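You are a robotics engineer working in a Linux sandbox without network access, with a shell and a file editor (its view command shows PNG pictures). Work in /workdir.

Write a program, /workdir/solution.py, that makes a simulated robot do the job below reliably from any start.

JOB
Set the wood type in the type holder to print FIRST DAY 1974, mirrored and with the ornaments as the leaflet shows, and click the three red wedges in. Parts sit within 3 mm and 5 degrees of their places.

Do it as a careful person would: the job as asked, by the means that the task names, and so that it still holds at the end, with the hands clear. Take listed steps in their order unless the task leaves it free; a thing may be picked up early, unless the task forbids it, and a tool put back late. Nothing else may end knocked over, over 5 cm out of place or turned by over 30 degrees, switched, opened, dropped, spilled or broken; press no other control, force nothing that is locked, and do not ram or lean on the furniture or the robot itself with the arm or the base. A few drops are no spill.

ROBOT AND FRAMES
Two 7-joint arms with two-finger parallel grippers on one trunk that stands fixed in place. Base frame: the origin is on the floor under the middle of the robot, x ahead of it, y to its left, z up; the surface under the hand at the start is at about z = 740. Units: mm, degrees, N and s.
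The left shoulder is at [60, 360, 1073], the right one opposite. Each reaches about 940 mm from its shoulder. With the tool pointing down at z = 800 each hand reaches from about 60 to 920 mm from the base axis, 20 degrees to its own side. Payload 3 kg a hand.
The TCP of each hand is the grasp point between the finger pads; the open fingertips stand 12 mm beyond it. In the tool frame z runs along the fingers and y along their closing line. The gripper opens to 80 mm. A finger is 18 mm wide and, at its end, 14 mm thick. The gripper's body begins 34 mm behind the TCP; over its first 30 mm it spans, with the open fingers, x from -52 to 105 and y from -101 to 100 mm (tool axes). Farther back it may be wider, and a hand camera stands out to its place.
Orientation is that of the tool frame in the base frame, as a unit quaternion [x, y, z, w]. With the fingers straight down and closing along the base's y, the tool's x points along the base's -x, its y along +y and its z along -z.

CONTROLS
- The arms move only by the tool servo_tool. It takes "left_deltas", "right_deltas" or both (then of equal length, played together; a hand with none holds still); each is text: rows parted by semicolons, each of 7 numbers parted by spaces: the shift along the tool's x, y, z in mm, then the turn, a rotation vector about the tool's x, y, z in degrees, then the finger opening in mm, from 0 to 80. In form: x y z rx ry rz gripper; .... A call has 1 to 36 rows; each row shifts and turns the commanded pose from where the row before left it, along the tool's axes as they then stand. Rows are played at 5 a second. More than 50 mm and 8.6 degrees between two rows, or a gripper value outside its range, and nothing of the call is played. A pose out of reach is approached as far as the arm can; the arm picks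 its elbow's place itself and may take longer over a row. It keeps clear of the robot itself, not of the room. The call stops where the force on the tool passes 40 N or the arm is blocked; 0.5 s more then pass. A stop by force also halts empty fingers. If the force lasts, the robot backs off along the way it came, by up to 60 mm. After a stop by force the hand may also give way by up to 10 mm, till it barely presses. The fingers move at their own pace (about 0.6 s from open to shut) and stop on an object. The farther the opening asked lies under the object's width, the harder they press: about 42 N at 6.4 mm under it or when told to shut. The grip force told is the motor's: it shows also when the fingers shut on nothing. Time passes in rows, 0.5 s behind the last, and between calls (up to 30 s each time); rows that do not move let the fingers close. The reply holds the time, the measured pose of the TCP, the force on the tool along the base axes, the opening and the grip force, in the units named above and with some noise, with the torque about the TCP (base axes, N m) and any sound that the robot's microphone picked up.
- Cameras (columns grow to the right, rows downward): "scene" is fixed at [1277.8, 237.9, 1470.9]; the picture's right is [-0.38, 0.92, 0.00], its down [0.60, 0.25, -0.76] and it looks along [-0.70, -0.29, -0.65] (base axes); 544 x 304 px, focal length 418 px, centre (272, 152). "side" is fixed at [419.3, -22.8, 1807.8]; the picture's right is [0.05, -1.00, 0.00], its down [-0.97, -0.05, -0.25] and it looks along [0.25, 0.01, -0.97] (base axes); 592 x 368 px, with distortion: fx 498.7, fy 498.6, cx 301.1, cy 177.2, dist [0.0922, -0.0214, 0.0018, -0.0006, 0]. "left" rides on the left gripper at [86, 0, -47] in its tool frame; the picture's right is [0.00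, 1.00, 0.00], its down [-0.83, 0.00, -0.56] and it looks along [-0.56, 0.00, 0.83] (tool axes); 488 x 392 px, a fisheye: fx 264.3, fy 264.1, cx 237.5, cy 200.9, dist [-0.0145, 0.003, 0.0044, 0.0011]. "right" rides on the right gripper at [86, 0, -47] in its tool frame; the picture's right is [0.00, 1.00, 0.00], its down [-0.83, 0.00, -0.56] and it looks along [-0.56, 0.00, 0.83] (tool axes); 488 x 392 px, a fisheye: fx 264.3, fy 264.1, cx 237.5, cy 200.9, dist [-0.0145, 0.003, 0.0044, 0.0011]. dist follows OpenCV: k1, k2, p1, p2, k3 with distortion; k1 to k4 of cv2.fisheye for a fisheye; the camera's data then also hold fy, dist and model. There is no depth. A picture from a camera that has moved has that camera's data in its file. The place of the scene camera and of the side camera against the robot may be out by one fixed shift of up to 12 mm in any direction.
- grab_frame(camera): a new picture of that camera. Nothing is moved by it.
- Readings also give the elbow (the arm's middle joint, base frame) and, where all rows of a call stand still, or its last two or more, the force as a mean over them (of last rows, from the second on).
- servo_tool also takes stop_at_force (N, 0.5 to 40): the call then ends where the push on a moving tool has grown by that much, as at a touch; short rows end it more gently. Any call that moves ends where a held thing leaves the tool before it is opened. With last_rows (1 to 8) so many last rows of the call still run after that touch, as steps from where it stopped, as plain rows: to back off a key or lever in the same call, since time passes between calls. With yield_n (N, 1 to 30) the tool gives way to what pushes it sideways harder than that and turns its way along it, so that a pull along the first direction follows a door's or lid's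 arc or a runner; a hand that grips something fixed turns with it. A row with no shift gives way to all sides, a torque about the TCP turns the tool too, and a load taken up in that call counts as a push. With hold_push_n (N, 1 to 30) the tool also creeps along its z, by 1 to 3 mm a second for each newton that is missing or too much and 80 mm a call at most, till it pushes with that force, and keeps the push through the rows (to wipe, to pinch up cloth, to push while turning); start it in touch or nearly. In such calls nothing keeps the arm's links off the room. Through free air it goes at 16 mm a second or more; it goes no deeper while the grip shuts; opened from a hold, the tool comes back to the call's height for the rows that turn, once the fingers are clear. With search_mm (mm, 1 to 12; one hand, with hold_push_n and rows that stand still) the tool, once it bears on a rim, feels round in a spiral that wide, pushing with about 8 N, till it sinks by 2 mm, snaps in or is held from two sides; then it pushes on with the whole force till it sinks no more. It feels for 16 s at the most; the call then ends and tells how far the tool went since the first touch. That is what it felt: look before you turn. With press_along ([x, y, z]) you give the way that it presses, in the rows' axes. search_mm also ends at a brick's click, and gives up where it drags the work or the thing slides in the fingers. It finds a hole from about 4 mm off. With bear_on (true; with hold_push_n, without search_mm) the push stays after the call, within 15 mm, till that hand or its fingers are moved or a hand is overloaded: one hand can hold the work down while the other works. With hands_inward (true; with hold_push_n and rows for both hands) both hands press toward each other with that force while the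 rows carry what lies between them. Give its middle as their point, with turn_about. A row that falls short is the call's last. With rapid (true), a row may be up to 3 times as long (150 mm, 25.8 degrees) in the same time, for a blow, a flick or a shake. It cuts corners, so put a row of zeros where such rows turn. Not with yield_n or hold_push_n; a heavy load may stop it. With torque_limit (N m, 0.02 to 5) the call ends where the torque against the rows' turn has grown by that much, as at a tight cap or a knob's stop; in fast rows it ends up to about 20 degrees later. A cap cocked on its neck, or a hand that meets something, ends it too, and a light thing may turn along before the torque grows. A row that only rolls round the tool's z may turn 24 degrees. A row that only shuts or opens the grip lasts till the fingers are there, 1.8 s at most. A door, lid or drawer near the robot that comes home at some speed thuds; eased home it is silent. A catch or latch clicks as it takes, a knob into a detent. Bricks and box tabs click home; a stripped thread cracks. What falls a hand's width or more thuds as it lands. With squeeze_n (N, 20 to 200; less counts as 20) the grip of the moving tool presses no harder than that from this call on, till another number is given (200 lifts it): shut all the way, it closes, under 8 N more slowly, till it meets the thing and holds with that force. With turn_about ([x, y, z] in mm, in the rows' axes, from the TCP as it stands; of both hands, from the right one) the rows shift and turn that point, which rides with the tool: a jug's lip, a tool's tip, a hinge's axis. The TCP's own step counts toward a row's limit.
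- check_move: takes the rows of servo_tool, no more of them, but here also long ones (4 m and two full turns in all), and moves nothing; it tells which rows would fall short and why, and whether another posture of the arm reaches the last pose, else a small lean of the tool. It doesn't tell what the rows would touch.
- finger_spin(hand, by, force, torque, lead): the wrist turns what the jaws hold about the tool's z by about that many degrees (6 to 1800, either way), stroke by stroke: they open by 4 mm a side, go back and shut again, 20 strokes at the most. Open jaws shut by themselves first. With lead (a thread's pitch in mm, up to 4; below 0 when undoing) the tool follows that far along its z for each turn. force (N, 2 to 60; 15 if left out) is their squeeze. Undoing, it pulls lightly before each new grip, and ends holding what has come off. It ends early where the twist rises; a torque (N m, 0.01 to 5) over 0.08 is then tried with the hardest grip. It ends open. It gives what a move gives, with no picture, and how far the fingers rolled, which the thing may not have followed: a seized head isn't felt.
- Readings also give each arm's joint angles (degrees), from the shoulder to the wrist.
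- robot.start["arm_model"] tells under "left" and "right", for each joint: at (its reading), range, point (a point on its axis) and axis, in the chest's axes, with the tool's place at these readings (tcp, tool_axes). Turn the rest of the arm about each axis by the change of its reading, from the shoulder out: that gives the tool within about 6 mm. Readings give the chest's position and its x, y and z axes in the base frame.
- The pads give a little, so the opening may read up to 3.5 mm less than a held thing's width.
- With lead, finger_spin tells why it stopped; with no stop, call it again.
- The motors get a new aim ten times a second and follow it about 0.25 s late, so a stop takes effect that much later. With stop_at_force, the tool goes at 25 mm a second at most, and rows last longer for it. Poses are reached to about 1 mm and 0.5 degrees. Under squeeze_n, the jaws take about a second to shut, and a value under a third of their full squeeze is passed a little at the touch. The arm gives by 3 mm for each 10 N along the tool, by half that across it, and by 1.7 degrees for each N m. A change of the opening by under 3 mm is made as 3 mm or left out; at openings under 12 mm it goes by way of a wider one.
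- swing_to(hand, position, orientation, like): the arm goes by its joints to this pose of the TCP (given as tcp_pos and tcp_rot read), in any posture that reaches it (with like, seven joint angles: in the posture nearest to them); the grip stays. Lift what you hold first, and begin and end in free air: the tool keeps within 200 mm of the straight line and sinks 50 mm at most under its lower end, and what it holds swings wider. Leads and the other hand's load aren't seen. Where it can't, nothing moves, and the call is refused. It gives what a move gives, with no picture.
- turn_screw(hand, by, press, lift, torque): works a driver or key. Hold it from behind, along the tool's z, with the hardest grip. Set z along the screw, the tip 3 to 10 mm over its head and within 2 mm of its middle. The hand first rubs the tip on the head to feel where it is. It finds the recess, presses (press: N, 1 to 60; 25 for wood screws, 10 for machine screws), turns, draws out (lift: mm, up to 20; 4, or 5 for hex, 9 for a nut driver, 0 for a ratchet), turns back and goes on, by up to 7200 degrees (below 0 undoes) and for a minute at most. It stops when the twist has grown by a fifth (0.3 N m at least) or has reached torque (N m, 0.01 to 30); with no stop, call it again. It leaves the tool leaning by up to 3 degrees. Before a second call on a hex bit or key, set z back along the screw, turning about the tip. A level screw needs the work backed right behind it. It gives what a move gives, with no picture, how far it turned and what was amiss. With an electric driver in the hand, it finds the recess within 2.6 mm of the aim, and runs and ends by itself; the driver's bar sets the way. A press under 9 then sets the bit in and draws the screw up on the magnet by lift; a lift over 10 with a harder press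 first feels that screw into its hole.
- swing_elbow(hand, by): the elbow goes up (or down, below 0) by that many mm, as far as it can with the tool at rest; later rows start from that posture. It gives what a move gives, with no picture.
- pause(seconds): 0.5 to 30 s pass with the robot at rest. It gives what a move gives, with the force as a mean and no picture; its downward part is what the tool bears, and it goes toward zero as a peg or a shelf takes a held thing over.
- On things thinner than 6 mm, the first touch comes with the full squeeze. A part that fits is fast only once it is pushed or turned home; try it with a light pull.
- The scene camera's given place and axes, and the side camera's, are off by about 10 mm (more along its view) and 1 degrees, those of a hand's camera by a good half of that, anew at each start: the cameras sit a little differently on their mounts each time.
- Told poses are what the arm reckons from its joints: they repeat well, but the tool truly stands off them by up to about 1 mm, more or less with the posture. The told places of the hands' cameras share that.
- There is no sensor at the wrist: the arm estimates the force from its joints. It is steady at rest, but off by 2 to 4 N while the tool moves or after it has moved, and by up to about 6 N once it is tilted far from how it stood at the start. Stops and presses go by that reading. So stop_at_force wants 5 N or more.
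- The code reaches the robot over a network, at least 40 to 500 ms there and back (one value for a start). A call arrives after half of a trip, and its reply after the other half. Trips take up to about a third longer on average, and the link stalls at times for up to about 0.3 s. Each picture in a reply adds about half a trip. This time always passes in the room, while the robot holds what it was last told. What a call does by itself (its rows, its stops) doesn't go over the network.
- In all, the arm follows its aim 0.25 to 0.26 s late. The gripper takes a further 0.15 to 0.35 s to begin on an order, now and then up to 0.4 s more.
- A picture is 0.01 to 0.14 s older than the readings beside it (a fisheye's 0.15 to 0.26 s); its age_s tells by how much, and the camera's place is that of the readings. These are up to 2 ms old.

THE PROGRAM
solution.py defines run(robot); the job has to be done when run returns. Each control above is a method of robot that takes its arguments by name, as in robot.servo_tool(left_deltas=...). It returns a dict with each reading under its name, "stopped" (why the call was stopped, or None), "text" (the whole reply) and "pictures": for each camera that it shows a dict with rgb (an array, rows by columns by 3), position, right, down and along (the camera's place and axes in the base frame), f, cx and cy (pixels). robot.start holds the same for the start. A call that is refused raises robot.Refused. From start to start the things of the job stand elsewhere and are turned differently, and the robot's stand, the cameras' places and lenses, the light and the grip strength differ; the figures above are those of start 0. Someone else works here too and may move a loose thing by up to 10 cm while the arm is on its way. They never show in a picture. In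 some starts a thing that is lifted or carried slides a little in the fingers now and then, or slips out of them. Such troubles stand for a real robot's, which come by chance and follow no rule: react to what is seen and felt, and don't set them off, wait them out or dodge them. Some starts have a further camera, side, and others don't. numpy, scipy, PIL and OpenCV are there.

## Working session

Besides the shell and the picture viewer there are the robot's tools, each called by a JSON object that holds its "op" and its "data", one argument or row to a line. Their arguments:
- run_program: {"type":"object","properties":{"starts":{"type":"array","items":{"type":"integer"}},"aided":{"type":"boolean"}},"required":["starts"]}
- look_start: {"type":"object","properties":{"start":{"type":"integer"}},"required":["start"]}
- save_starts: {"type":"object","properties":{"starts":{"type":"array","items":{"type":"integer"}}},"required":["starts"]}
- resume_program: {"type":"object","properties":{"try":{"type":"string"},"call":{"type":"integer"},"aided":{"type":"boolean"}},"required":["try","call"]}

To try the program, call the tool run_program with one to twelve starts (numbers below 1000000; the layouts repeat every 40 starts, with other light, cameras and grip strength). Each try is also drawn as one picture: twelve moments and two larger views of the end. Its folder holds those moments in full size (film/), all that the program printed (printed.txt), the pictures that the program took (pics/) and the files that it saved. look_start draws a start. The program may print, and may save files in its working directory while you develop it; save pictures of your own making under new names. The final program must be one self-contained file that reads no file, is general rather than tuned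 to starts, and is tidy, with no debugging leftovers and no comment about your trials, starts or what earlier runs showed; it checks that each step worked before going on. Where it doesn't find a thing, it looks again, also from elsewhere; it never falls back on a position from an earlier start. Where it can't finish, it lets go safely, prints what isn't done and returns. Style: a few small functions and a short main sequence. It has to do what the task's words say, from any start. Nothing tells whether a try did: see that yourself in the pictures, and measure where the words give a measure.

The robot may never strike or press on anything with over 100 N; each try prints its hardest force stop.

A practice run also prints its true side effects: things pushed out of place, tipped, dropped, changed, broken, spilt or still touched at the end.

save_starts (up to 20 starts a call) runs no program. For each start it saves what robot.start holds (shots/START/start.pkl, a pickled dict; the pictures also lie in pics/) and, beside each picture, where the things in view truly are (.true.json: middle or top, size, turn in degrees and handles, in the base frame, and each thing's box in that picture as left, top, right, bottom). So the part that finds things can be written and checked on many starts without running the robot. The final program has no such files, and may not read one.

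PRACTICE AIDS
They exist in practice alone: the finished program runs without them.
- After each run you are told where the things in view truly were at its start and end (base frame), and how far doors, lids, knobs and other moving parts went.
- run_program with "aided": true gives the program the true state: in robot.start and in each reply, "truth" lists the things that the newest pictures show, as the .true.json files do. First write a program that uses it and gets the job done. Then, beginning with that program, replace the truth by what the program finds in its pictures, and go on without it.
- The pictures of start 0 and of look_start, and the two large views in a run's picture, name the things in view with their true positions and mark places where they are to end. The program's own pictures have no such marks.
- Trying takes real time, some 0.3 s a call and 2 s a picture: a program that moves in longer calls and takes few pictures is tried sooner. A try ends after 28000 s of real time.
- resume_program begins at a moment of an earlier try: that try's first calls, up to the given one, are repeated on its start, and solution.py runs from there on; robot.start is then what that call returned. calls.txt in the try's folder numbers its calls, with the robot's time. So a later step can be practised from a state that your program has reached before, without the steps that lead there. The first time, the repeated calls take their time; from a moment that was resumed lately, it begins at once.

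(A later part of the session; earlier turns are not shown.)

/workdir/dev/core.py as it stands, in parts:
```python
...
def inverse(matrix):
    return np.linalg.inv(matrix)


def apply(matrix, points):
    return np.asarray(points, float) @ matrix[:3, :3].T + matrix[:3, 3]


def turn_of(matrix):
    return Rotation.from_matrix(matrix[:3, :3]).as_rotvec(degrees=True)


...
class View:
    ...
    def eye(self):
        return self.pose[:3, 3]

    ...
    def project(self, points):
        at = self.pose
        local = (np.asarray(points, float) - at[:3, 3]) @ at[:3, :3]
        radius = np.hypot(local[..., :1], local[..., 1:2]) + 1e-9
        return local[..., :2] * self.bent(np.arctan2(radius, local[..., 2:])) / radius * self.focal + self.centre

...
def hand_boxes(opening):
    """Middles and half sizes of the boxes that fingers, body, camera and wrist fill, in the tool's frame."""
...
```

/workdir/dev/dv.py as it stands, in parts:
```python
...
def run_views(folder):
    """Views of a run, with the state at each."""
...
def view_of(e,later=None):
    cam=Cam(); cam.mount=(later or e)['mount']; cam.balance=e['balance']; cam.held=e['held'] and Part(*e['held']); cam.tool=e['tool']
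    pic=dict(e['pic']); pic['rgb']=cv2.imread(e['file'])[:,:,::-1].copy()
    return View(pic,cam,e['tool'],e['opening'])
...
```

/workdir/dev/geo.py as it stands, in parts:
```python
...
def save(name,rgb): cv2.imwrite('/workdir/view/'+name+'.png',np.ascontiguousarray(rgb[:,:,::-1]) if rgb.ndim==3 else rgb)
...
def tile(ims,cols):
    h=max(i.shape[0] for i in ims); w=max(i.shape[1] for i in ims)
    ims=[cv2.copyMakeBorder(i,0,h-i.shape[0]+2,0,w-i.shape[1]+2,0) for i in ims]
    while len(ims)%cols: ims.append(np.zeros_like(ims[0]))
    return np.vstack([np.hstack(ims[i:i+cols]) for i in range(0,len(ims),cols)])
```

```bash
cd /workdir/dev && grep -v -E "move|view|other" ../runs/025_start16/debug.txt | sed 's/np.float64//g; s/(//g; s/)//g' | cut -c1-700; cat > t56.py <<'E'
from dv import *
L=run_views('/workdir/runs/024_start3'); d={}
for e in L:
    off=apply(inverse(e['tool']),e['pic']['position']); ax=np.array([e['pic'][k] for k in ('right','down','along')]).T
    R=np.eye(4); R[:3,:3]=e['tool'][:3,:3].T@ax
    d.setdefault(e['hand'],[]).append((e['n'],*off,*turn_of(R),e['pic'].get('age_s',0)))
for h,a in d.items():
    a=np.array(a); m=np.median(a,0); print(h,m,a.std(0)); 
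    for r in a:
        if np.abs(r-m)[1:4].max()>.35 or np.abs(r-m)[4:7].max()>.25: print(int(r[0]),(r-m)[1:],r[-1])
print(L[0]['pic'])
E
python3 t56.py; grep -B4 "holder \[727.26" ../runs/024_start3/debug.txt | cut -c1-200
```

```text
   2 20 0 [7.8, False, 5.8, False, 3.9, False, 2.0, False, 0.0, False, -1.9, False, -3.9, False, -5.8, False, -7.8, False, -9.7, False, -11.6, True, -13.6, True]
   4 30 20 [7.3, False, 5.3, False, 3.4, False, 1.4, False, -0.5, False, -2.5, False, -4.4, False, -6.4, False, -8.3, False, -10.3, True, -12.2, True]
  19 210 -48 [4.7, False, 4.6, False, 4.6, False, 4.6, False, 4.5, False, 4.5, False, 4.5, False, 4.4, False, 4.4, False, 4.4, False, 4.3, False, 4.3, False, 4.3, False, 4.2, False, 4.2, False, 4.2, False, 4.1, False, 4.1, False, 4.1, False, 4.0, False, 4.0, False, 4.0, False, 3.9, False, 3.9, False, 3.9, False, 3.8, False, 3.8, False, 3.8, False, 3.7, False, 3.7, False, 3.7, False, 3.6, False, 3.6, False, 3.6, False, 3.6, False, 3.5, False, 3.5, False, 3.5, False, 3.4, False, 3.4, False, 3.4, False, 3.4, False, 3.3, False, 3.3, False, 3.3, False, 3.2, False, 3.2, False, 3.2, False, 3.2, False, 3.1, False, 3.1, False, 3.1, False, 3.0, False, 3.0, False, 3.0, False, 3.0, False, 2.9, False, 2.
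  21 60 26 [6.2, False, 4.2, False, 2.3, False, 0.3, False, -1.7, False, -3.6, False, -5.6, False, -7.6, False, -9.6, True, -11.5, True, -13.5, True]
left [ 58.5   86.4   -0.93 -47.72 -26.82 -26.84  87.17   0.25] [29.35  0.5   0.69  0.21  0.05  0.06  0.05  0.01]
0 [ 0.26  1.55 -0.22  0.1  -0.11 -0.07  0.  ] 0.249
2 [ 0.7   1.4   0.12 -0.02 -0.1   0.02  0.01] 0.259
3 [ 0.59  1.5   0.13 -0.03 -0.07 -0.03 -0.01] 0.239
4 [ 0.49  1.1  -0.    0.01 -0.03  0.07 -0.  ] 0.246
5 [ 0.39  1.38 -0.3   0.08 -0.06 -0.06 -0.  ] 0.246
6 [ 0.4   1.69  0.25  0.01 -0.05 -0.07 -0.01] 0.236
7 [ 0.7   1.18  0.15  0.01 -0.05 -0.06 -0.01] 0.236
8 [ 0.7   1.66  0.05  0.04 -0.05  0.03 -0.01] 0.237
9 [ 0.39  1.48  0.1  -0.01 -0.07  0.    0.  ] 0.25
10 [ 0.59  1.58  0.37 -0.   -0.07 -0.07  0.01] 0.26
25 [-0.12 -0.41  0.04 -0.01 -0.04 -0.04 -0.  ] 0.244
26 [ 0.3   0.48  0.32  0.01 -0.08  0.04  0.01] 0.253
27 [ 0.24  0.98  0.11  0.    0.04  0.09 -0.01] 0.236
28 [ 0.22  1.51  0.13  0.07  0.   -0.05 -0.  ] 0.242
29 [-0.85  2.33 -0.08  0.08 -0.03  0.04 -0.01] 0.238
30 [ 0.43  0.05 -0.01 -0.01 -0.04 -0.01 -0.01] 0.236
33 [-1.81  1.   -0.5   0.13  0.04 -0.1  -0.02] 0.23
34 [ 0.56  0.66  0.61 -0.07  0.06 -0.01  0.01] 0.255
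35 [-0.77 -0.28 -0.15  0.04  0.07 -0.02  0.01] 0.259
36 [-0.24  0.09 -0.35  0.03  0.11  0.01 -0.01] 0.237
38 [ 0.42  0.73 -0.62  0.06 -0.03  0.05 -0.01] 0.234
39 [-0.75 -0.2  -0.21 -0.02  0.01  0.05  0.01] 0.258
40 [ 0.41  1.27 -0.08  0.02 -0.07  0.11 -0.01] 0.241
43 [ 0.3   0.57  0.15  0.04 -0.11  0.08 -0.02] 0.23
44 [-0.13  0.4   0.01  0.1  -0.12  0.03  0.  ] 0.249
46 [-1.2   0.09  0.03  0.04 -0.03 -0.01 -0.02] 0.231
47 [-0.47 -0.13  0.1   0.03  0.04  0.12  0.  ] 0.25
51 [ 0.52  0.75 -0.12  0.05 -0.05 -0.03  0.  ] 0.247
52 [-0.17 -0.38  0.1  -0.07  0.04 -0.05  0.  ] 0.248
54 [-1.75  0.63 -0.2  -0.06  0.07  0.04  0.01] 0.259
55 [-0.5  -0.03 -0.31 -0.06  0.1   0.06  0.  ] 0.249
56 [ 0.64  1.17 -0.13 -0.02 -0.02 -0.    0.01] 0.253
59 [ 0.25  0.51 -0.28 -0.04  0.11 -0.08 -0.  ] 0.243
63 [ 0.43  0.07 -0.13 -0.03  0.04  0.05 -0.02] 0.229
64 [ 0.03 -0.38 -0.13 -0.06  0.12 -0.03  0.01] 0.261
65 [ 0.13 -0.47  0.27  0.01  0.02 -0.02 -0.01] 0.241
67 [-0.44 -0.61 -0.26 -0.03  0.11 -0.07  0.01] 0.261
71 [ 0.43  0.39 -0.16  0.03 -0.03  0.01 -0.01] 0.239
73 [ 0.02 -0.61  0.2  -0.01 -0.06 -0.06  0.01] 0.257
74 [-1.08 -0.16 -0.02  0.07  0.07 -0.04  0.01] 0.259
77 [ 0.64  1.52 -0.08  0.03 -0.05 -0.07  0.  ] 0.251
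78 [-0.01  0.    0.42  0.03 -0.04  0.07  0.01] 0.261
81 [ 0.63  1.16 -0.22  0.06 -0.02  0.05  0.01] 0.257
82 [-0.85 -0.31 -0.45  0.06  0.   -0.01  0.01] 0.261
83 [ 0.53  1.08 -0.11  0.05  0.02 -0.   -0.02] 0.231
84 [-0.43 -0.32 -0.19 -0.06 -0.03 -0.03 -0.  ] 0.243
86 [ 0.19  0.03  0.38 -0.12  0.02 -0.07  0.01] 0.255
89 [ 0.35  0.25 -0.09 -0.04  0.01  0.05 -0.01] 0.238
101 [-0.17 -0.49 -0.1   0.02  0.02 -0.08 -0.  ] 0.246
102 [ 0.26 -0.37 -0.07 -0.01 -0.   -0.05  0.  ] 0.249
105 [ 0.65  1.1   0.08 -0.03 -0.02  0.01 -0.01] 0.241
106 [-0.69 -0.16 -0.1   0.08  0.06 -0.05  0.  ] 0.248
right [ 21.    85.87   0.18 -47.8  -26.79 -26.88  87.15   0.17] [31.45  0.25  0.2   0.17  0.05  0.06  0.05  0.01]
1 [-0.26  0.12  0.37 -0.   -0.03 -0.04 -0.01] 0.161
11 [-0.16 -0.5  -0.04  0.08  0.05  0.02  0.  ] 0.174
12 [ 0.43  0.17  0.17 -0.01 -0.11  0.05  0.  ] 0.174
18 [ 0.32 -0.41  0.22 -0.04 -0.14  0.01  0.02] 0.189
24 [-0.4   0.15  0.28  0.02  0.    0.05  0.01] 0.181
70 [-0.48  0.08  0.13  0.07  0.04 -0.01  0.01] 0.18
93 [-0.52  0.02 -0.01  0.1   0.06 -0.16 -0.  ] 0.172
{'position': array([ 350.7,  380.9, 1007.2]), 'right': array([ 0.01,  1.  , -0.  ]), 'down': array([ 0.51, -0.  ,  0.86]), 'along': array([ 0.86, -0.01, -0.51]), 'f': 264.3, 'cx': 237.5, 'cy': 200.9, 'fy': 264.1, 'dist': array([-0.01,  0.  ,  0.  ,  0.  ]), 'model': 'fisheye', 'age_s': 0.249}
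 718   move l [620.58 355.15 810.  ] hd 11 err [-0.68  0.25 -0.2 ] w 19.5 F [ 5.2  1.7 -0.3] t 661.10  
 718 aim 0.48 drop 5.49
 722   move l [691.91  69.11 810.  ] hd -90 err [-0.31 -0.11  1.1 ] w 19.5 F [ 3.   0.6 -1.2] t 665.20  
 723 view 78 left elbow [339.0, 294.9, 1230.0]
 723 holder [727.26 139.56 762.24] yaw -90.63 tilt [-0.13  0.05] share 0.97
```

```bash
cd /workdir/dev && cat > t57.py <<'E'
from dv import *
import ast
L=run_views('/workdir/runs/025_start16'); O=[np.array(ast.literal_eval(l.split('other')[1])) for l in open('/workdir/runs/025_start16/debug.txt') if 'other' in l]
ims=[]
for e,T in zip([L[1],L[2],L[4],L[5]],O):
    v=view_of(e); k=1.5; im=cv2.resize(np.asarray(v.picture['rgb']),None,fx=k,fy=k,interpolation=cv2.INTER_CUBIC)
    for m,h in zip(*hand_boxes(36)):
        cs=np.array(list(product((-1,1),repeat=3)))
        for a in cs:
            for i in range(3):
                if a[i]<0:
                    b=a.copy(); b[i]=1; p=v.project(apply(T,np.linspace(m+a*h,m+b*h,12)))*k
                    cv2.polylines(im,[np.int32(p*16)],False,(255,0,0),1,cv2.LINE_AA,4)
    ims.append(im)
save('a',tile(ims,2))
E
python3 t57.py
```

```text
(no output)
```

View /workdir/view/a.png

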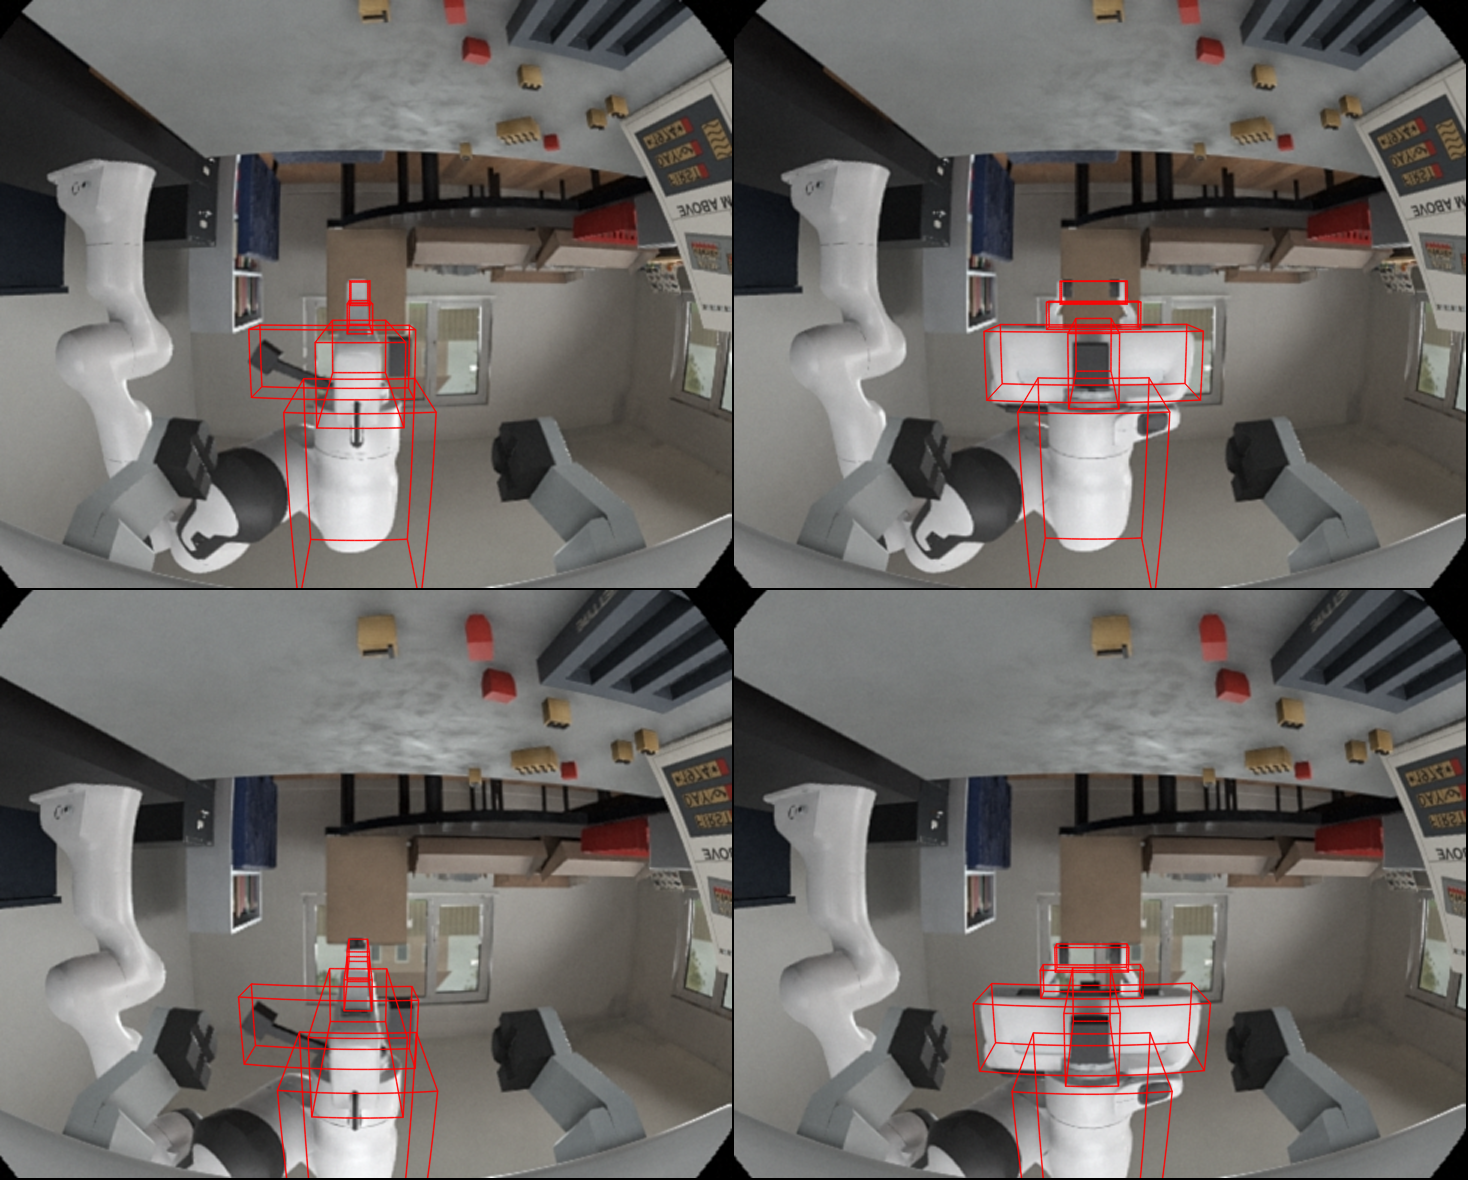

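```bash
cd /workdir/dev; cat build.sh; wc -l parts/*.py; cat parts/a_things.py parts/b_view.py
```

```text
#!/bin/sh
cat /workdir/dev/parts/[a-z]_*.py > /workdir/dev/core.py; cp /workdir/dev/core.py /workdir/solution.py
  215 parts/a_things.py
  190 parts/b_view.py
  174 parts/c_find.py
   78 parts/d_parts.py
  163 parts/e_hand.py
  308 parts/f_scene.py
  168 parts/g_plan.py
  322 parts/h_job.py
 1618 total
"""Set FIRST DAY 1974 in wood type, mirrored, in the type holder and click the three wedges in.

Lengths are in mm, angles in degrees, poses are 4 x 4 matrices in the base frame. A part's own frame has its
origin in the middle of its foot, x along the row and z up to its face.
"""
from contextlib import suppress
from dataclasses import dataclass, field
from functools import cached_property, lru_cache
from itertools import product

import cv2
import numpy as np
from scipy.ndimage import gaussian_filter1d
from scipy.optimize import differential_evolution, least_squares, minimize
from scipy.spatial import KDTree
from scipy.spatial.transform import Rotation
import sys; sys.path.insert(0, '/workdir/dev'); from dbg import LOG  # DEBUG

# ---------------------------------------------------------------- what the things look like

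TABLE = 740.0
RIM, FLOOR = TABLE + 22, TABLE + 10
BODY, FACE = 20.4, 23.0
STROKE, ROUNDING = 2.8, 0.3

# Width along the row, depth across it and the strokes of the face, mirrored as they are cut.
KINDS = {
    "F": (13.0, 20.6, "3 -7.4 3 7.2 -3.6 7.2; 3 .2 -2.4 .2"),
    "I": (10.0, 20.6, "0 -7.4 0 7.4"),
    "R": (14.9, 20.6, "3.8 -7.3 3.8 7.1 -.9 7.1 -2.9 6 -4 3.4 -3.2 .6 -.6 -.4 3.8 -.4; -.3 -1 -4.2 -7.3"),
    "S": (14.4, 20.6, "-3.5 4.9 -1.2 6.9 2.2 6.5 3.8 3.7 2.8 1 -2.8 -1 -3.8 -3.7 -2.2 -6.5 1.2 -6.9 3.5 -4.9"),
    "T": (15.6, 20.6, "-5.2 7.3 5.2 7.3; 0 7.3 0 -7.3"),
    "D": (16.0, 20.6, "4.4 -7.3 4.4 7.3 0 7.1 -2.6 5.8 -4.5 2.2 -4.5 -2.2 -2.6 -5.8 0 -7.1 4.4 -7.3"),
    "A": (17.2, 20.6, "-5.5 -7.5 0 7.4 5.5 -7.5; -3.5 -2.9 3.5 -2.9"),
    "Y": (16.4, 20.6, "-4.9 7.3 0 -.2 4.9 7.3; 0 -.2 0 -7.3"),
    "1": (11.6, 20.6, "-1.7 -7.3 -1.7 7.5 2.2 4.5"),
    "9": (14.0, 20.6, "-4.1 3.1 -2.8 6 0 7.3 2.8 6 4 3.1 2.8 .2 0 -1.4 -2.8 .2 -4.1 3.1 -3.6 -2 -1.6 -5.8 1.9 -7.2"),
    "7": (14.2, 20.6, "4.1 7.2 -4.3 7.2 1.4 -7.2"),
    "4": (16.0, 20.6, "-2.2 -7.2 -2.2 7.4 5 -3 -4.7 -3"),
    "star": (16.2, 20.6, "0 6.7 1.5 2.6 5.9 3.4 3 0 5.9 -3.4 1.5 -2.6 0 -6.7 -1.5 -2.6 -5.9 -3.4 -3 0 -5.9 3.4 -1.5 2.6"),
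    "horn": (33.0, 20.6, "-12.4 1 -8 -3.1 -4 -5.6 0 -6.9 4 -5.4 8 -2.5 13.2 3.6; -13.3 .6 -10.9 4.8 -10.3 0;"
                         "0 -6.9 -4.3 -4.8 -4 -.5 0 1.5 4 -.5 4.3 -4.8 0 -6.9"),
    "waves": (33.0, 50.5, ""),
    "wedge": (14.0, 20.6, ""),
    "E": (13.5, 20.6, "-3.5 -7.3 3.3 -7.3 3.3 7.3 -3.5 7.3; 3.3 0 -2.3 0"),
    "L": (12.6, 20.6, "3 7.3 3 -7.3 -3.5 -7.3"),
    "2": (14.7, 20.6, "4 4.4 1.4 7 -1.5 6.9 -3.7 4.5 -3.2 1.7 4.2 -7.2 -4.2 -7.2"),
}
SAME_BOTH_WAYS = {"I", "S", "star", "waves", "wedge"}
WEDGE_HEIGHT, WEDGE_FOOT, WEDGE_TAPER = 20.7, (8.0, 18.8), 8.3

# The holder seen from above: its outline and its pockets as middle x, middle y, length, width.
OUTLINE = (0.0, 0.0, 175.6, 111.3)
POCKETS = [(22.7, 33.4, 83.75, 21.75), (22.7, 0.0, 97.9, 21.75), (22.7, -33.4, 103.9, 21.75), (-61.4, 0.0, 34.2, 51.3)]
EDGE = -1.1  # where its edges show, against its top
# What the leaflet puts into each pocket, from its right end on; a wedge closes each of the three rows.
LINES = [["F", "I", "R", "S", "T"], ["D", "A", "Y", "horn"], ["star", "1", "9", "7", "4", "star"], ["waves"]]

# Leaflets are A3 sheets that lean back. Their dark and their grey pictures, as corners leftward and upward of the
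# middle of the foot: first the job's leaflet, then that of the neighbouring kit.
SHEET, LEAN = (420.0, 297.0), 30.0
LEAFLETS = [
    ("186 222 105 210 114 160 194 172; 80 118 -43 100 -30 24 94 44; -58 108 -196 108 -196 20 -58 20",
     "98 207 3 194 13 141 100 141; -14 221 -96 208 -88 159 -6 172; -114 221 -196 208 -188 158 -106 170;"
     "188 91 106 78 115 28 196 41"),
    ("199 191 176 208 107 180 128 162; 93 66 66 87 -42 49 -11 24; -57 93 -194 93 -194 36 -57 36",
     "96 191 74 208 6 180 25 162; -5 191 -27 208 -95 180 -76 162; -105 191 -127 208 -195 180 -176 162;"
     "199 48 176 64 107 36 128 19"),
]


def numbers(text):
    """Point lists from text: x y x y ..., parted by semicolons."""
    return [np.array(part.split(), float).reshape(-1, 2) for part in text.split(";") if part.strip()]


def grid(*ranges):
    """All combinations of the given x, y and z values, as an array of points."""
    return np.stack(np.meshgrid(*ranges, indexing="ij"), axis=-1).squeeze().astype(float)


def rectangle(x, y, length, width, z=0.0):
    return np.array([[x + i * length / 2, y + j * width / 2, z] for i, j in ((-1, -1), (1, -1), (1, 1), (-1, 1))])


def radius_of(kind):
    return np.linalg.norm([*KINDS[kind][:2], FACE + 3]) / 2


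@lru_cache(None)
def solid(kind):
    """Corners of a part's body and its faces as lists of corner numbers, anticlockwise from outside."""
    size = np.subtract(KINDS[kind][:2], ROUNDING)
    levels = [(size, 0), (size, BODY)]
    if kind == "wedge":
        levels = [(WEDGE_FOOT, 0), (size, WEDGE_TAPER), (size, WEDGE_HEIGHT)]
    corners = np.vstack([rectangle(0, 0, *extent, z) for extent, z in levels])
    last = len(corners) - 4
    sides = [[k + i, k + (i + 1) % 4, k + 4 + (i + 1) % 4, k + 4 + i] for k in range(0, last, 4) for i in range(4)]
    return corners, np.array([[last, last + 1, last + 2, last + 3], [3, 2, 1, 0]] + sides)


@lru_cache(None)
def glyph(kind):
    """The raised face as a bitmap of 8 px a mm, and the matrix that takes its pixels to the part's x, y."""
    width, depth, text = KINDS[kind]
    strokes, thickness = numbers(text), STROKE
    if kind == "waves":
        x = np.linspace(-13.5, 13.5, 25)
        strokes, thickness = [np.c_[x, y - 2.1 * np.sin(x * np.pi / 14)] for y in (-20, -10, 0, 10, 20)], 1.8
    bitmap = np.zeros((int(depth * 8), int(width * 8)), np.uint8)
    middle = (np.array(bitmap.shape[::-1]) - 1) / 2
    lines = [np.int32((stroke * 8 + middle) * 16) for stroke in strokes]
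    if kind == "star":
        cv2.fillPoly(bitmap, lines, 255, shift=4)
    else:
        cv2.polylines(bitmap, lines, False, 255, round(thickness * 8), shift=4)
    return bitmap, np.array([[1 / 8, 0, -middle[0] / 8], [0, 1 / 8, -middle[1] / 8], [0, 0, 1]])


# ---------------------------------------------------------------- poses


def pose(position=(0, 0, 0), turn=(0, 0, 0)):
    """A pose from a position and a rotation vector."""
    matrix = np.eye(4)
    matrix[:3, :3] = cv2.Rodrigues(np.radians(np.array(turn, float)))[0]
    matrix[:3, 3] = position
    return matrix


def upright(x, y, z, yaw):
    return pose((x, y, z), (0, 0, yaw))


def shifted(matrix, shift):
    return pose(shift) @ matrix


def inverse(matrix):
    return np.linalg.inv(matrix)


def apply(matrix, points):
    return np.asarray(points, float) @ matrix[:3, :3].T + matrix[:3, 3]


def turn_of(matrix):
    return Rotation.from_matrix(matrix[:3, :3]).as_rotvec(degrees=True)


def angle_between(a, b):
    return float(np.linalg.norm(turn_of(inverse(a) @ b)))


def yaw_of(matrix):
    return np.degrees(np.arctan2(matrix[1, 0], matrix[0, 0]))


def tilt_of(matrix):
    return np.degrees(np.arccos(np.clip(matrix[2, 2], -1, 1)))


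def wrapped(angle, period=360):
    return (angle + period / 2) % period - period / 2


def unit(vector):
    return vector / np.linalg.norm(vector, axis=-1, keepdims=True)


def apart(a, b):
    """Distance between two points, seen from above."""
    return float(np.hypot(a[0] - b[0], a[1] - b[1]))


@dataclass(eq=False)
class Part:
    kind: str
    pose: np.ndarray
    misfit: float = 0.0
    seated: bool = False
    sure: bool = False
    rivals: dict = field(default_factory=dict)

    @property
    def middle(self):
        return apply(self.pose, (0, 0, BODY / 2))

    @property
    def corners(self):
        size, height = KINDS[self.kind][:2], WEDGE_HEIGHT if self.kind == "wedge" else FACE
        return apply(self.pose, np.vstack([rectangle(0, 0, *size), rectangle(0, 0, *size, height)]))

    @property
    def level(self):
        return self.corners[:, 2].min()

    @property
    def stands(self):
        return tilt_of(self.pose) < 12


def on_level(kind, at, z):
    """A part's pose, raised or lowered till the part touches this level."""
    return shifted(at, (0, 0, z - Part(kind, at).level))


@lru_cache(None)
def rests(kind):
    """The poses in which a part can rest at the origin: standing, on each of its sides, and on its face."""
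    turns = [(0, 0, 0), (0, 90, 0), (0, -90, 0), (90, 0, 0), (-90, 0, 0), (180, 0, 0)]
    return [on_level(kind, pose(turn=turn) @ pose((0, 0, -BODY / 2)), 0) for turn in turns]


# ---------------------------------------------------------------- pictures


class View:
    """A picture of a hand camera, with the camera's true mount taken into account."""

    def __init__(self, picture, camera, tool, opening=80.0):
        self.picture, self.camera, self.tool, self.opening = picture, camera, tool, opening
        left, _, right = np.linalg.svd(np.array([picture[axis] for axis in ("right", "down", "along")], float).T)
        self.told = pose(tool[:3, 3])
        self.told[:3, :3] = left @ right
        if camera.mount is None:
            camera.mount = pose(apply(inverse(self.told), picture["position"]))
        self.focal = np.array([picture["f"], picture.get("fy", picture["f"])])
        self.centre = np.array([picture["cx"], picture["cy"]])
        rgb = np.asarray(picture["rgb"], np.float32)
        if camera.balance is None:
            grey = np.median(rgb[20:200, 100:-100].reshape(-1, 3), axis=0)
            camera.balance = np.float32(grey.mean() / grey)
        glare = np.clip((rgb.min(axis=2, keepdims=True) - 215) / 30, 0, 1)
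        red, green, blue = np.moveaxis(rgb * (camera.balance * (1 - glare) + glare), 2, 0)
        self.grey = (red + green + blue) / 3
        self.wood = np.maximum(np.minimum(red - blue, 3 * (green - blue)), 0)
        self.red = np.maximum(red - green - 1.2 * np.maximum(green - blue, 0), 0)

    @property
    def pose(self):
        return self.told @ self.camera.mount

    @property
    def eye(self):
        return self.pose[:3, 3]

    def bent(self, angle):
        return angle * np.polyval([*self.picture["dist"][::-1], 1], angle ** 2)

    def project(self, points):
        at = self.pose
        local = (np.asarray(points, float) - at[:3, 3]) @ at[:3, :3]
        radius = np.hypot(local[..., :1], local[..., 1:2]) + 1e-9
        return local[..., :2] * self.bent(np.arctan2(radius, local[..., 2:])) / radius * self.focal + self.centre

    @cached_property
    def clear(self):
        """1 where the picture shows the room, 0 outside the lens and on the hand's own fingers."""
        mask = np.zeros(self.grey.shape, np.float32)
        cv2.circle(mask, np.int32(self.centre).tolist(), int(self.focal[0]), 1, -1)
        mask[[0, -1]] = mask[:, [0, -1]] = 0
        for side, (low, high) in product((1, -1), FINGER_OUTLINES):
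            corners = np.array(list(product(*zip(low, high)))) + (0, self.opening / 2, 0)
            outline = self.project(apply(self.tool, corners * (1, side, 1)))
            cv2.fillConvexPoly(mask, cv2.convexHull(np.int32(outline)), 0)
        return mask

    def sample(self, image, points):
        """The image's values where these points (rows by columns by 3) appear."""
        return cv2.remap(image, np.float32(self.project(points)), None, cv2.INTER_LINEAR)

    def shows(self, points):
        return bool(self.sample(self.clear, np.reshape(points, (1, -1, 3))).min() > 0.5)

    def colour_of(self, kind):
        return self.red if kind == "wedge" else self.wood


FINGER_OUTLINES = [((-10, -1, -10), (10, 15, 13)), ((-12, 7, -40), (12, 28, -8)), ((-33, -40, -60), (33, 80, -33))]


class Patch:
    """A small undistorted cut-out of a view round a point, onto which parts can be drawn for comparison."""

    FINE = 3

    def __init__(self, view, point, radius):
        self.view, self.eye = view, view.eye
        along = unit(point - self.eye)
        right = unit(np.cross(view.pose[:3, 1], along))
        axes = np.array([right, np.cross(along, right), along])
        self.scale = min(view.focal[0] / np.linalg.norm(point - self.eye), 48 / radius)
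        focal = self.scale * np.linalg.norm(point - self.eye)
        self.size = 2 * int(radius * self.scale + 3)
        steps = (np.arange(self.size) - (self.size - 1) / 2) / focal
        self.points = self.eye + along + steps[None, :, None] * axes[0] + steps[:, None, None] * axes[1]
        middle = (self.size * self.FINE - 1) / 2
        lens = np.array([[focal * self.FINE, 0, middle], [0, focal * self.FINE, middle], [0, 0, 1]])
        self.matrix = lens @ np.c_[axes, -axes @ self.eye]

    def read(self, image):
        return self.view.sample(image, self.points)

    def canvas(self):
        return np.zeros((self.size * self.FINE,) * 2, np.uint8)

    def outline(self, points):
        image = points @ self.matrix[:, :3].T + self.matrix[:, 3]
        return np.int32(np.clip(image[:, :2] / np.maximum(image[:, 2:], 1), -4000, 4000) * 16)

    def shrunk(self, canvas):
        small = cv2.resize(canvas, (self.size,) * 2, interpolation=cv2.INTER_AREA)
        return cv2.GaussianBlur(np.float32(small) / 255, (5, 5), 0.7)

    def silhouette(self, points):
        return self.shrunk(cv2.fillConvexPoly(self.canvas(), cv2.convexHull(self.outline(points)), 255, shift=4)) > 0.3

    def draw(self, kind, at):
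        """How much of each pixel every face of the part covers with its own colour."""
        corners, faces = solid(kind)
        corners = apply(at, corners)
        normals = np.cross(corners[faces[:, 1]] - corners[faces[:, 0]], corners[faces[:, 2]] - corners[faces[:, 1]])
        facing = faces[np.einsum("ij,ij->i", normals, self.eye - corners[faces[:, 0]]) > 0]
        outline, labels = self.outline(corners), self.canvas()
        for number, face in enumerate(facing):
            cv2.fillConvexPoly(labels, outline[face], number + 1, shift=4)
        if kind != "wedge" and apply(inverse(at), self.eye)[2] > BODY:
            bitmap, to_part = glyph(kind)
            for z in (BODY, (BODY + FACE) / 2, FACE):
                warp = self.matrix @ at @ np.array([[1, 0, 0], [0, 1, 0], [0, 0, z], [0, 0, 1]]) @ to_part
                labels[cv2.warpPerspective(bitmap, warp, labels.shape, flags=cv2.INTER_NEAREST) > 0] = 0
        return np.array([self.shrunk(cv2.compare(labels, n + 1, cv2.CMP_EQ)) for n in range(max(len(facing), 1))])


class Sighting:
    """The pixels of one view that tell about one part: its own and those close round it, but no other part's."""

    def __init__(self, view, part, others=(), margin=4.0):
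        self.patch = patch = Patch(view, part.middle, radius_of(part.kind) + margin)
        self.colour = patch.read(view.colour_of(part.kind))
        corners = part.corners
        if part.seated:
            corners[:, 2] = np.maximum(corners[:, 2], RIM + 1)
        own = np.uint8(patch.silhouette(corners))
        depth = cv2.distanceTransform(own, cv2.DIST_L2, 3) - cv2.distanceTransform(1 - own, cv2.DIST_L2, 3)
        self.used = (depth > -margin * patch.scale - 1) & (patch.read(view.clear) > 0.9)
        self.used &= (own > 0) | ~patch.silhouette(part.corners)
        distance = np.linalg.norm(part.middle - patch.eye)
        for other in others:
            if unit(other.middle - patch.eye) @ unit(part.middle - patch.eye) > np.cos(75 / distance):
                covered = cv2.dilate(np.uint8(patch.silhouette(other.corners)), np.ones((5, 5))) > 0
                behind = np.linalg.norm(other.middle - patch.eye) > distance
                self.used &= ~(covered & (depth < 2)) if behind else ~covered
        self.seen = float(self.used[depth > 0].mean()) if own.any() else 0.0
        self.blank = not self.used.any() or self.colour[self.used].std() < 4

    def errors(self, kind, at):
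        """What the drawn part leaves unexplained in the picture, with free shading and sharpness."""
        faces = self.patch.draw(kind, at)
        whole, colour = faces.sum(axis=0), self.colour[self.used]
        rows, columns = np.indices(whole.shape) / self.patch.size - 0.5
        blur = cv2.GaussianBlur(whole, (0, 0), 1.2) - whole
        terms = np.vstack([[np.ones_like(whole), whole, blur, whole * rows, whole * columns], faces])[:, self.used]
        gains = np.linalg.solve(terms @ terms.T + np.diag([1e-3, 1e-3, 0.3, 1, 1] + [3.0] * len(faces)), terms @ colour)
        return (colour - gains @ terms * (gains[1] > 0) + self.blank * 5) / (2 * colour.std() + 1)


FREE = np.diag([1, 1, 1, 4, 4, 4.0])
ON_LEVEL = FREE[[0, 1, 5]]
GOOD_FIT = 0.23


def nudged(at, step):
    """A part's pose after a small shift and turn about its middle, both along the base's axes."""
    middle = apply(at, (0, 0, BODY / 2))
    return pose(middle + step[:3], step[3:]) @ pose(-middle) @ at


def fit_part(views, part, others=(), freedoms=ON_LEVEL, rounds=6):
    """The part moved along the given freedoms to where its drawing matches the views best."""
    at, misfit = part.pose, 9.0
    for number in range(rounds):
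        if number % 3 == 0:
            guess = Part(part.kind, at, seated=part.seated)
            sightings = [Sighting(view, guess, [other for other in others if other is not part]) for view in views]
            sightings = [sighting for sighting in sightings if sighting.seen > 0.3]
            if all(sighting.blank for sighting in sightings):
                return Part(part.kind, at, 9.0, part.seated)
            probe = (1.0 if number == 0 else 0.5) / min(sighting.patch.scale for sighting in sightings)

        def errors(amounts):
            return np.concatenate([s.errors(part.kind, nudged(at, amounts @ freedoms)) for s in sightings])

        now = errors(np.zeros(len(freedoms)))
        slopes = np.array([errors(step) - errors(-step) for step in np.eye(len(freedoms)) * probe]) / (2 * probe)
        weighted = slopes / np.hypot(1, now / 0.25)
        step = -np.linalg.solve(weighted @ slopes.T + 0.3 * np.eye(len(freedoms)), weighted @ now)
        trials = {k: float(np.sqrt(np.mean(errors(np.clip(k * step, -3, 3)) ** 2))) for k in (0.5, 1, 2)}
        best = min(trials, key=trials.get)
        at, misfit = nudged(at, np.clip(best * step, -3, 3) @ freedoms), trials[best]
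    return Part(part.kind, at, misfit, part.seated)
```

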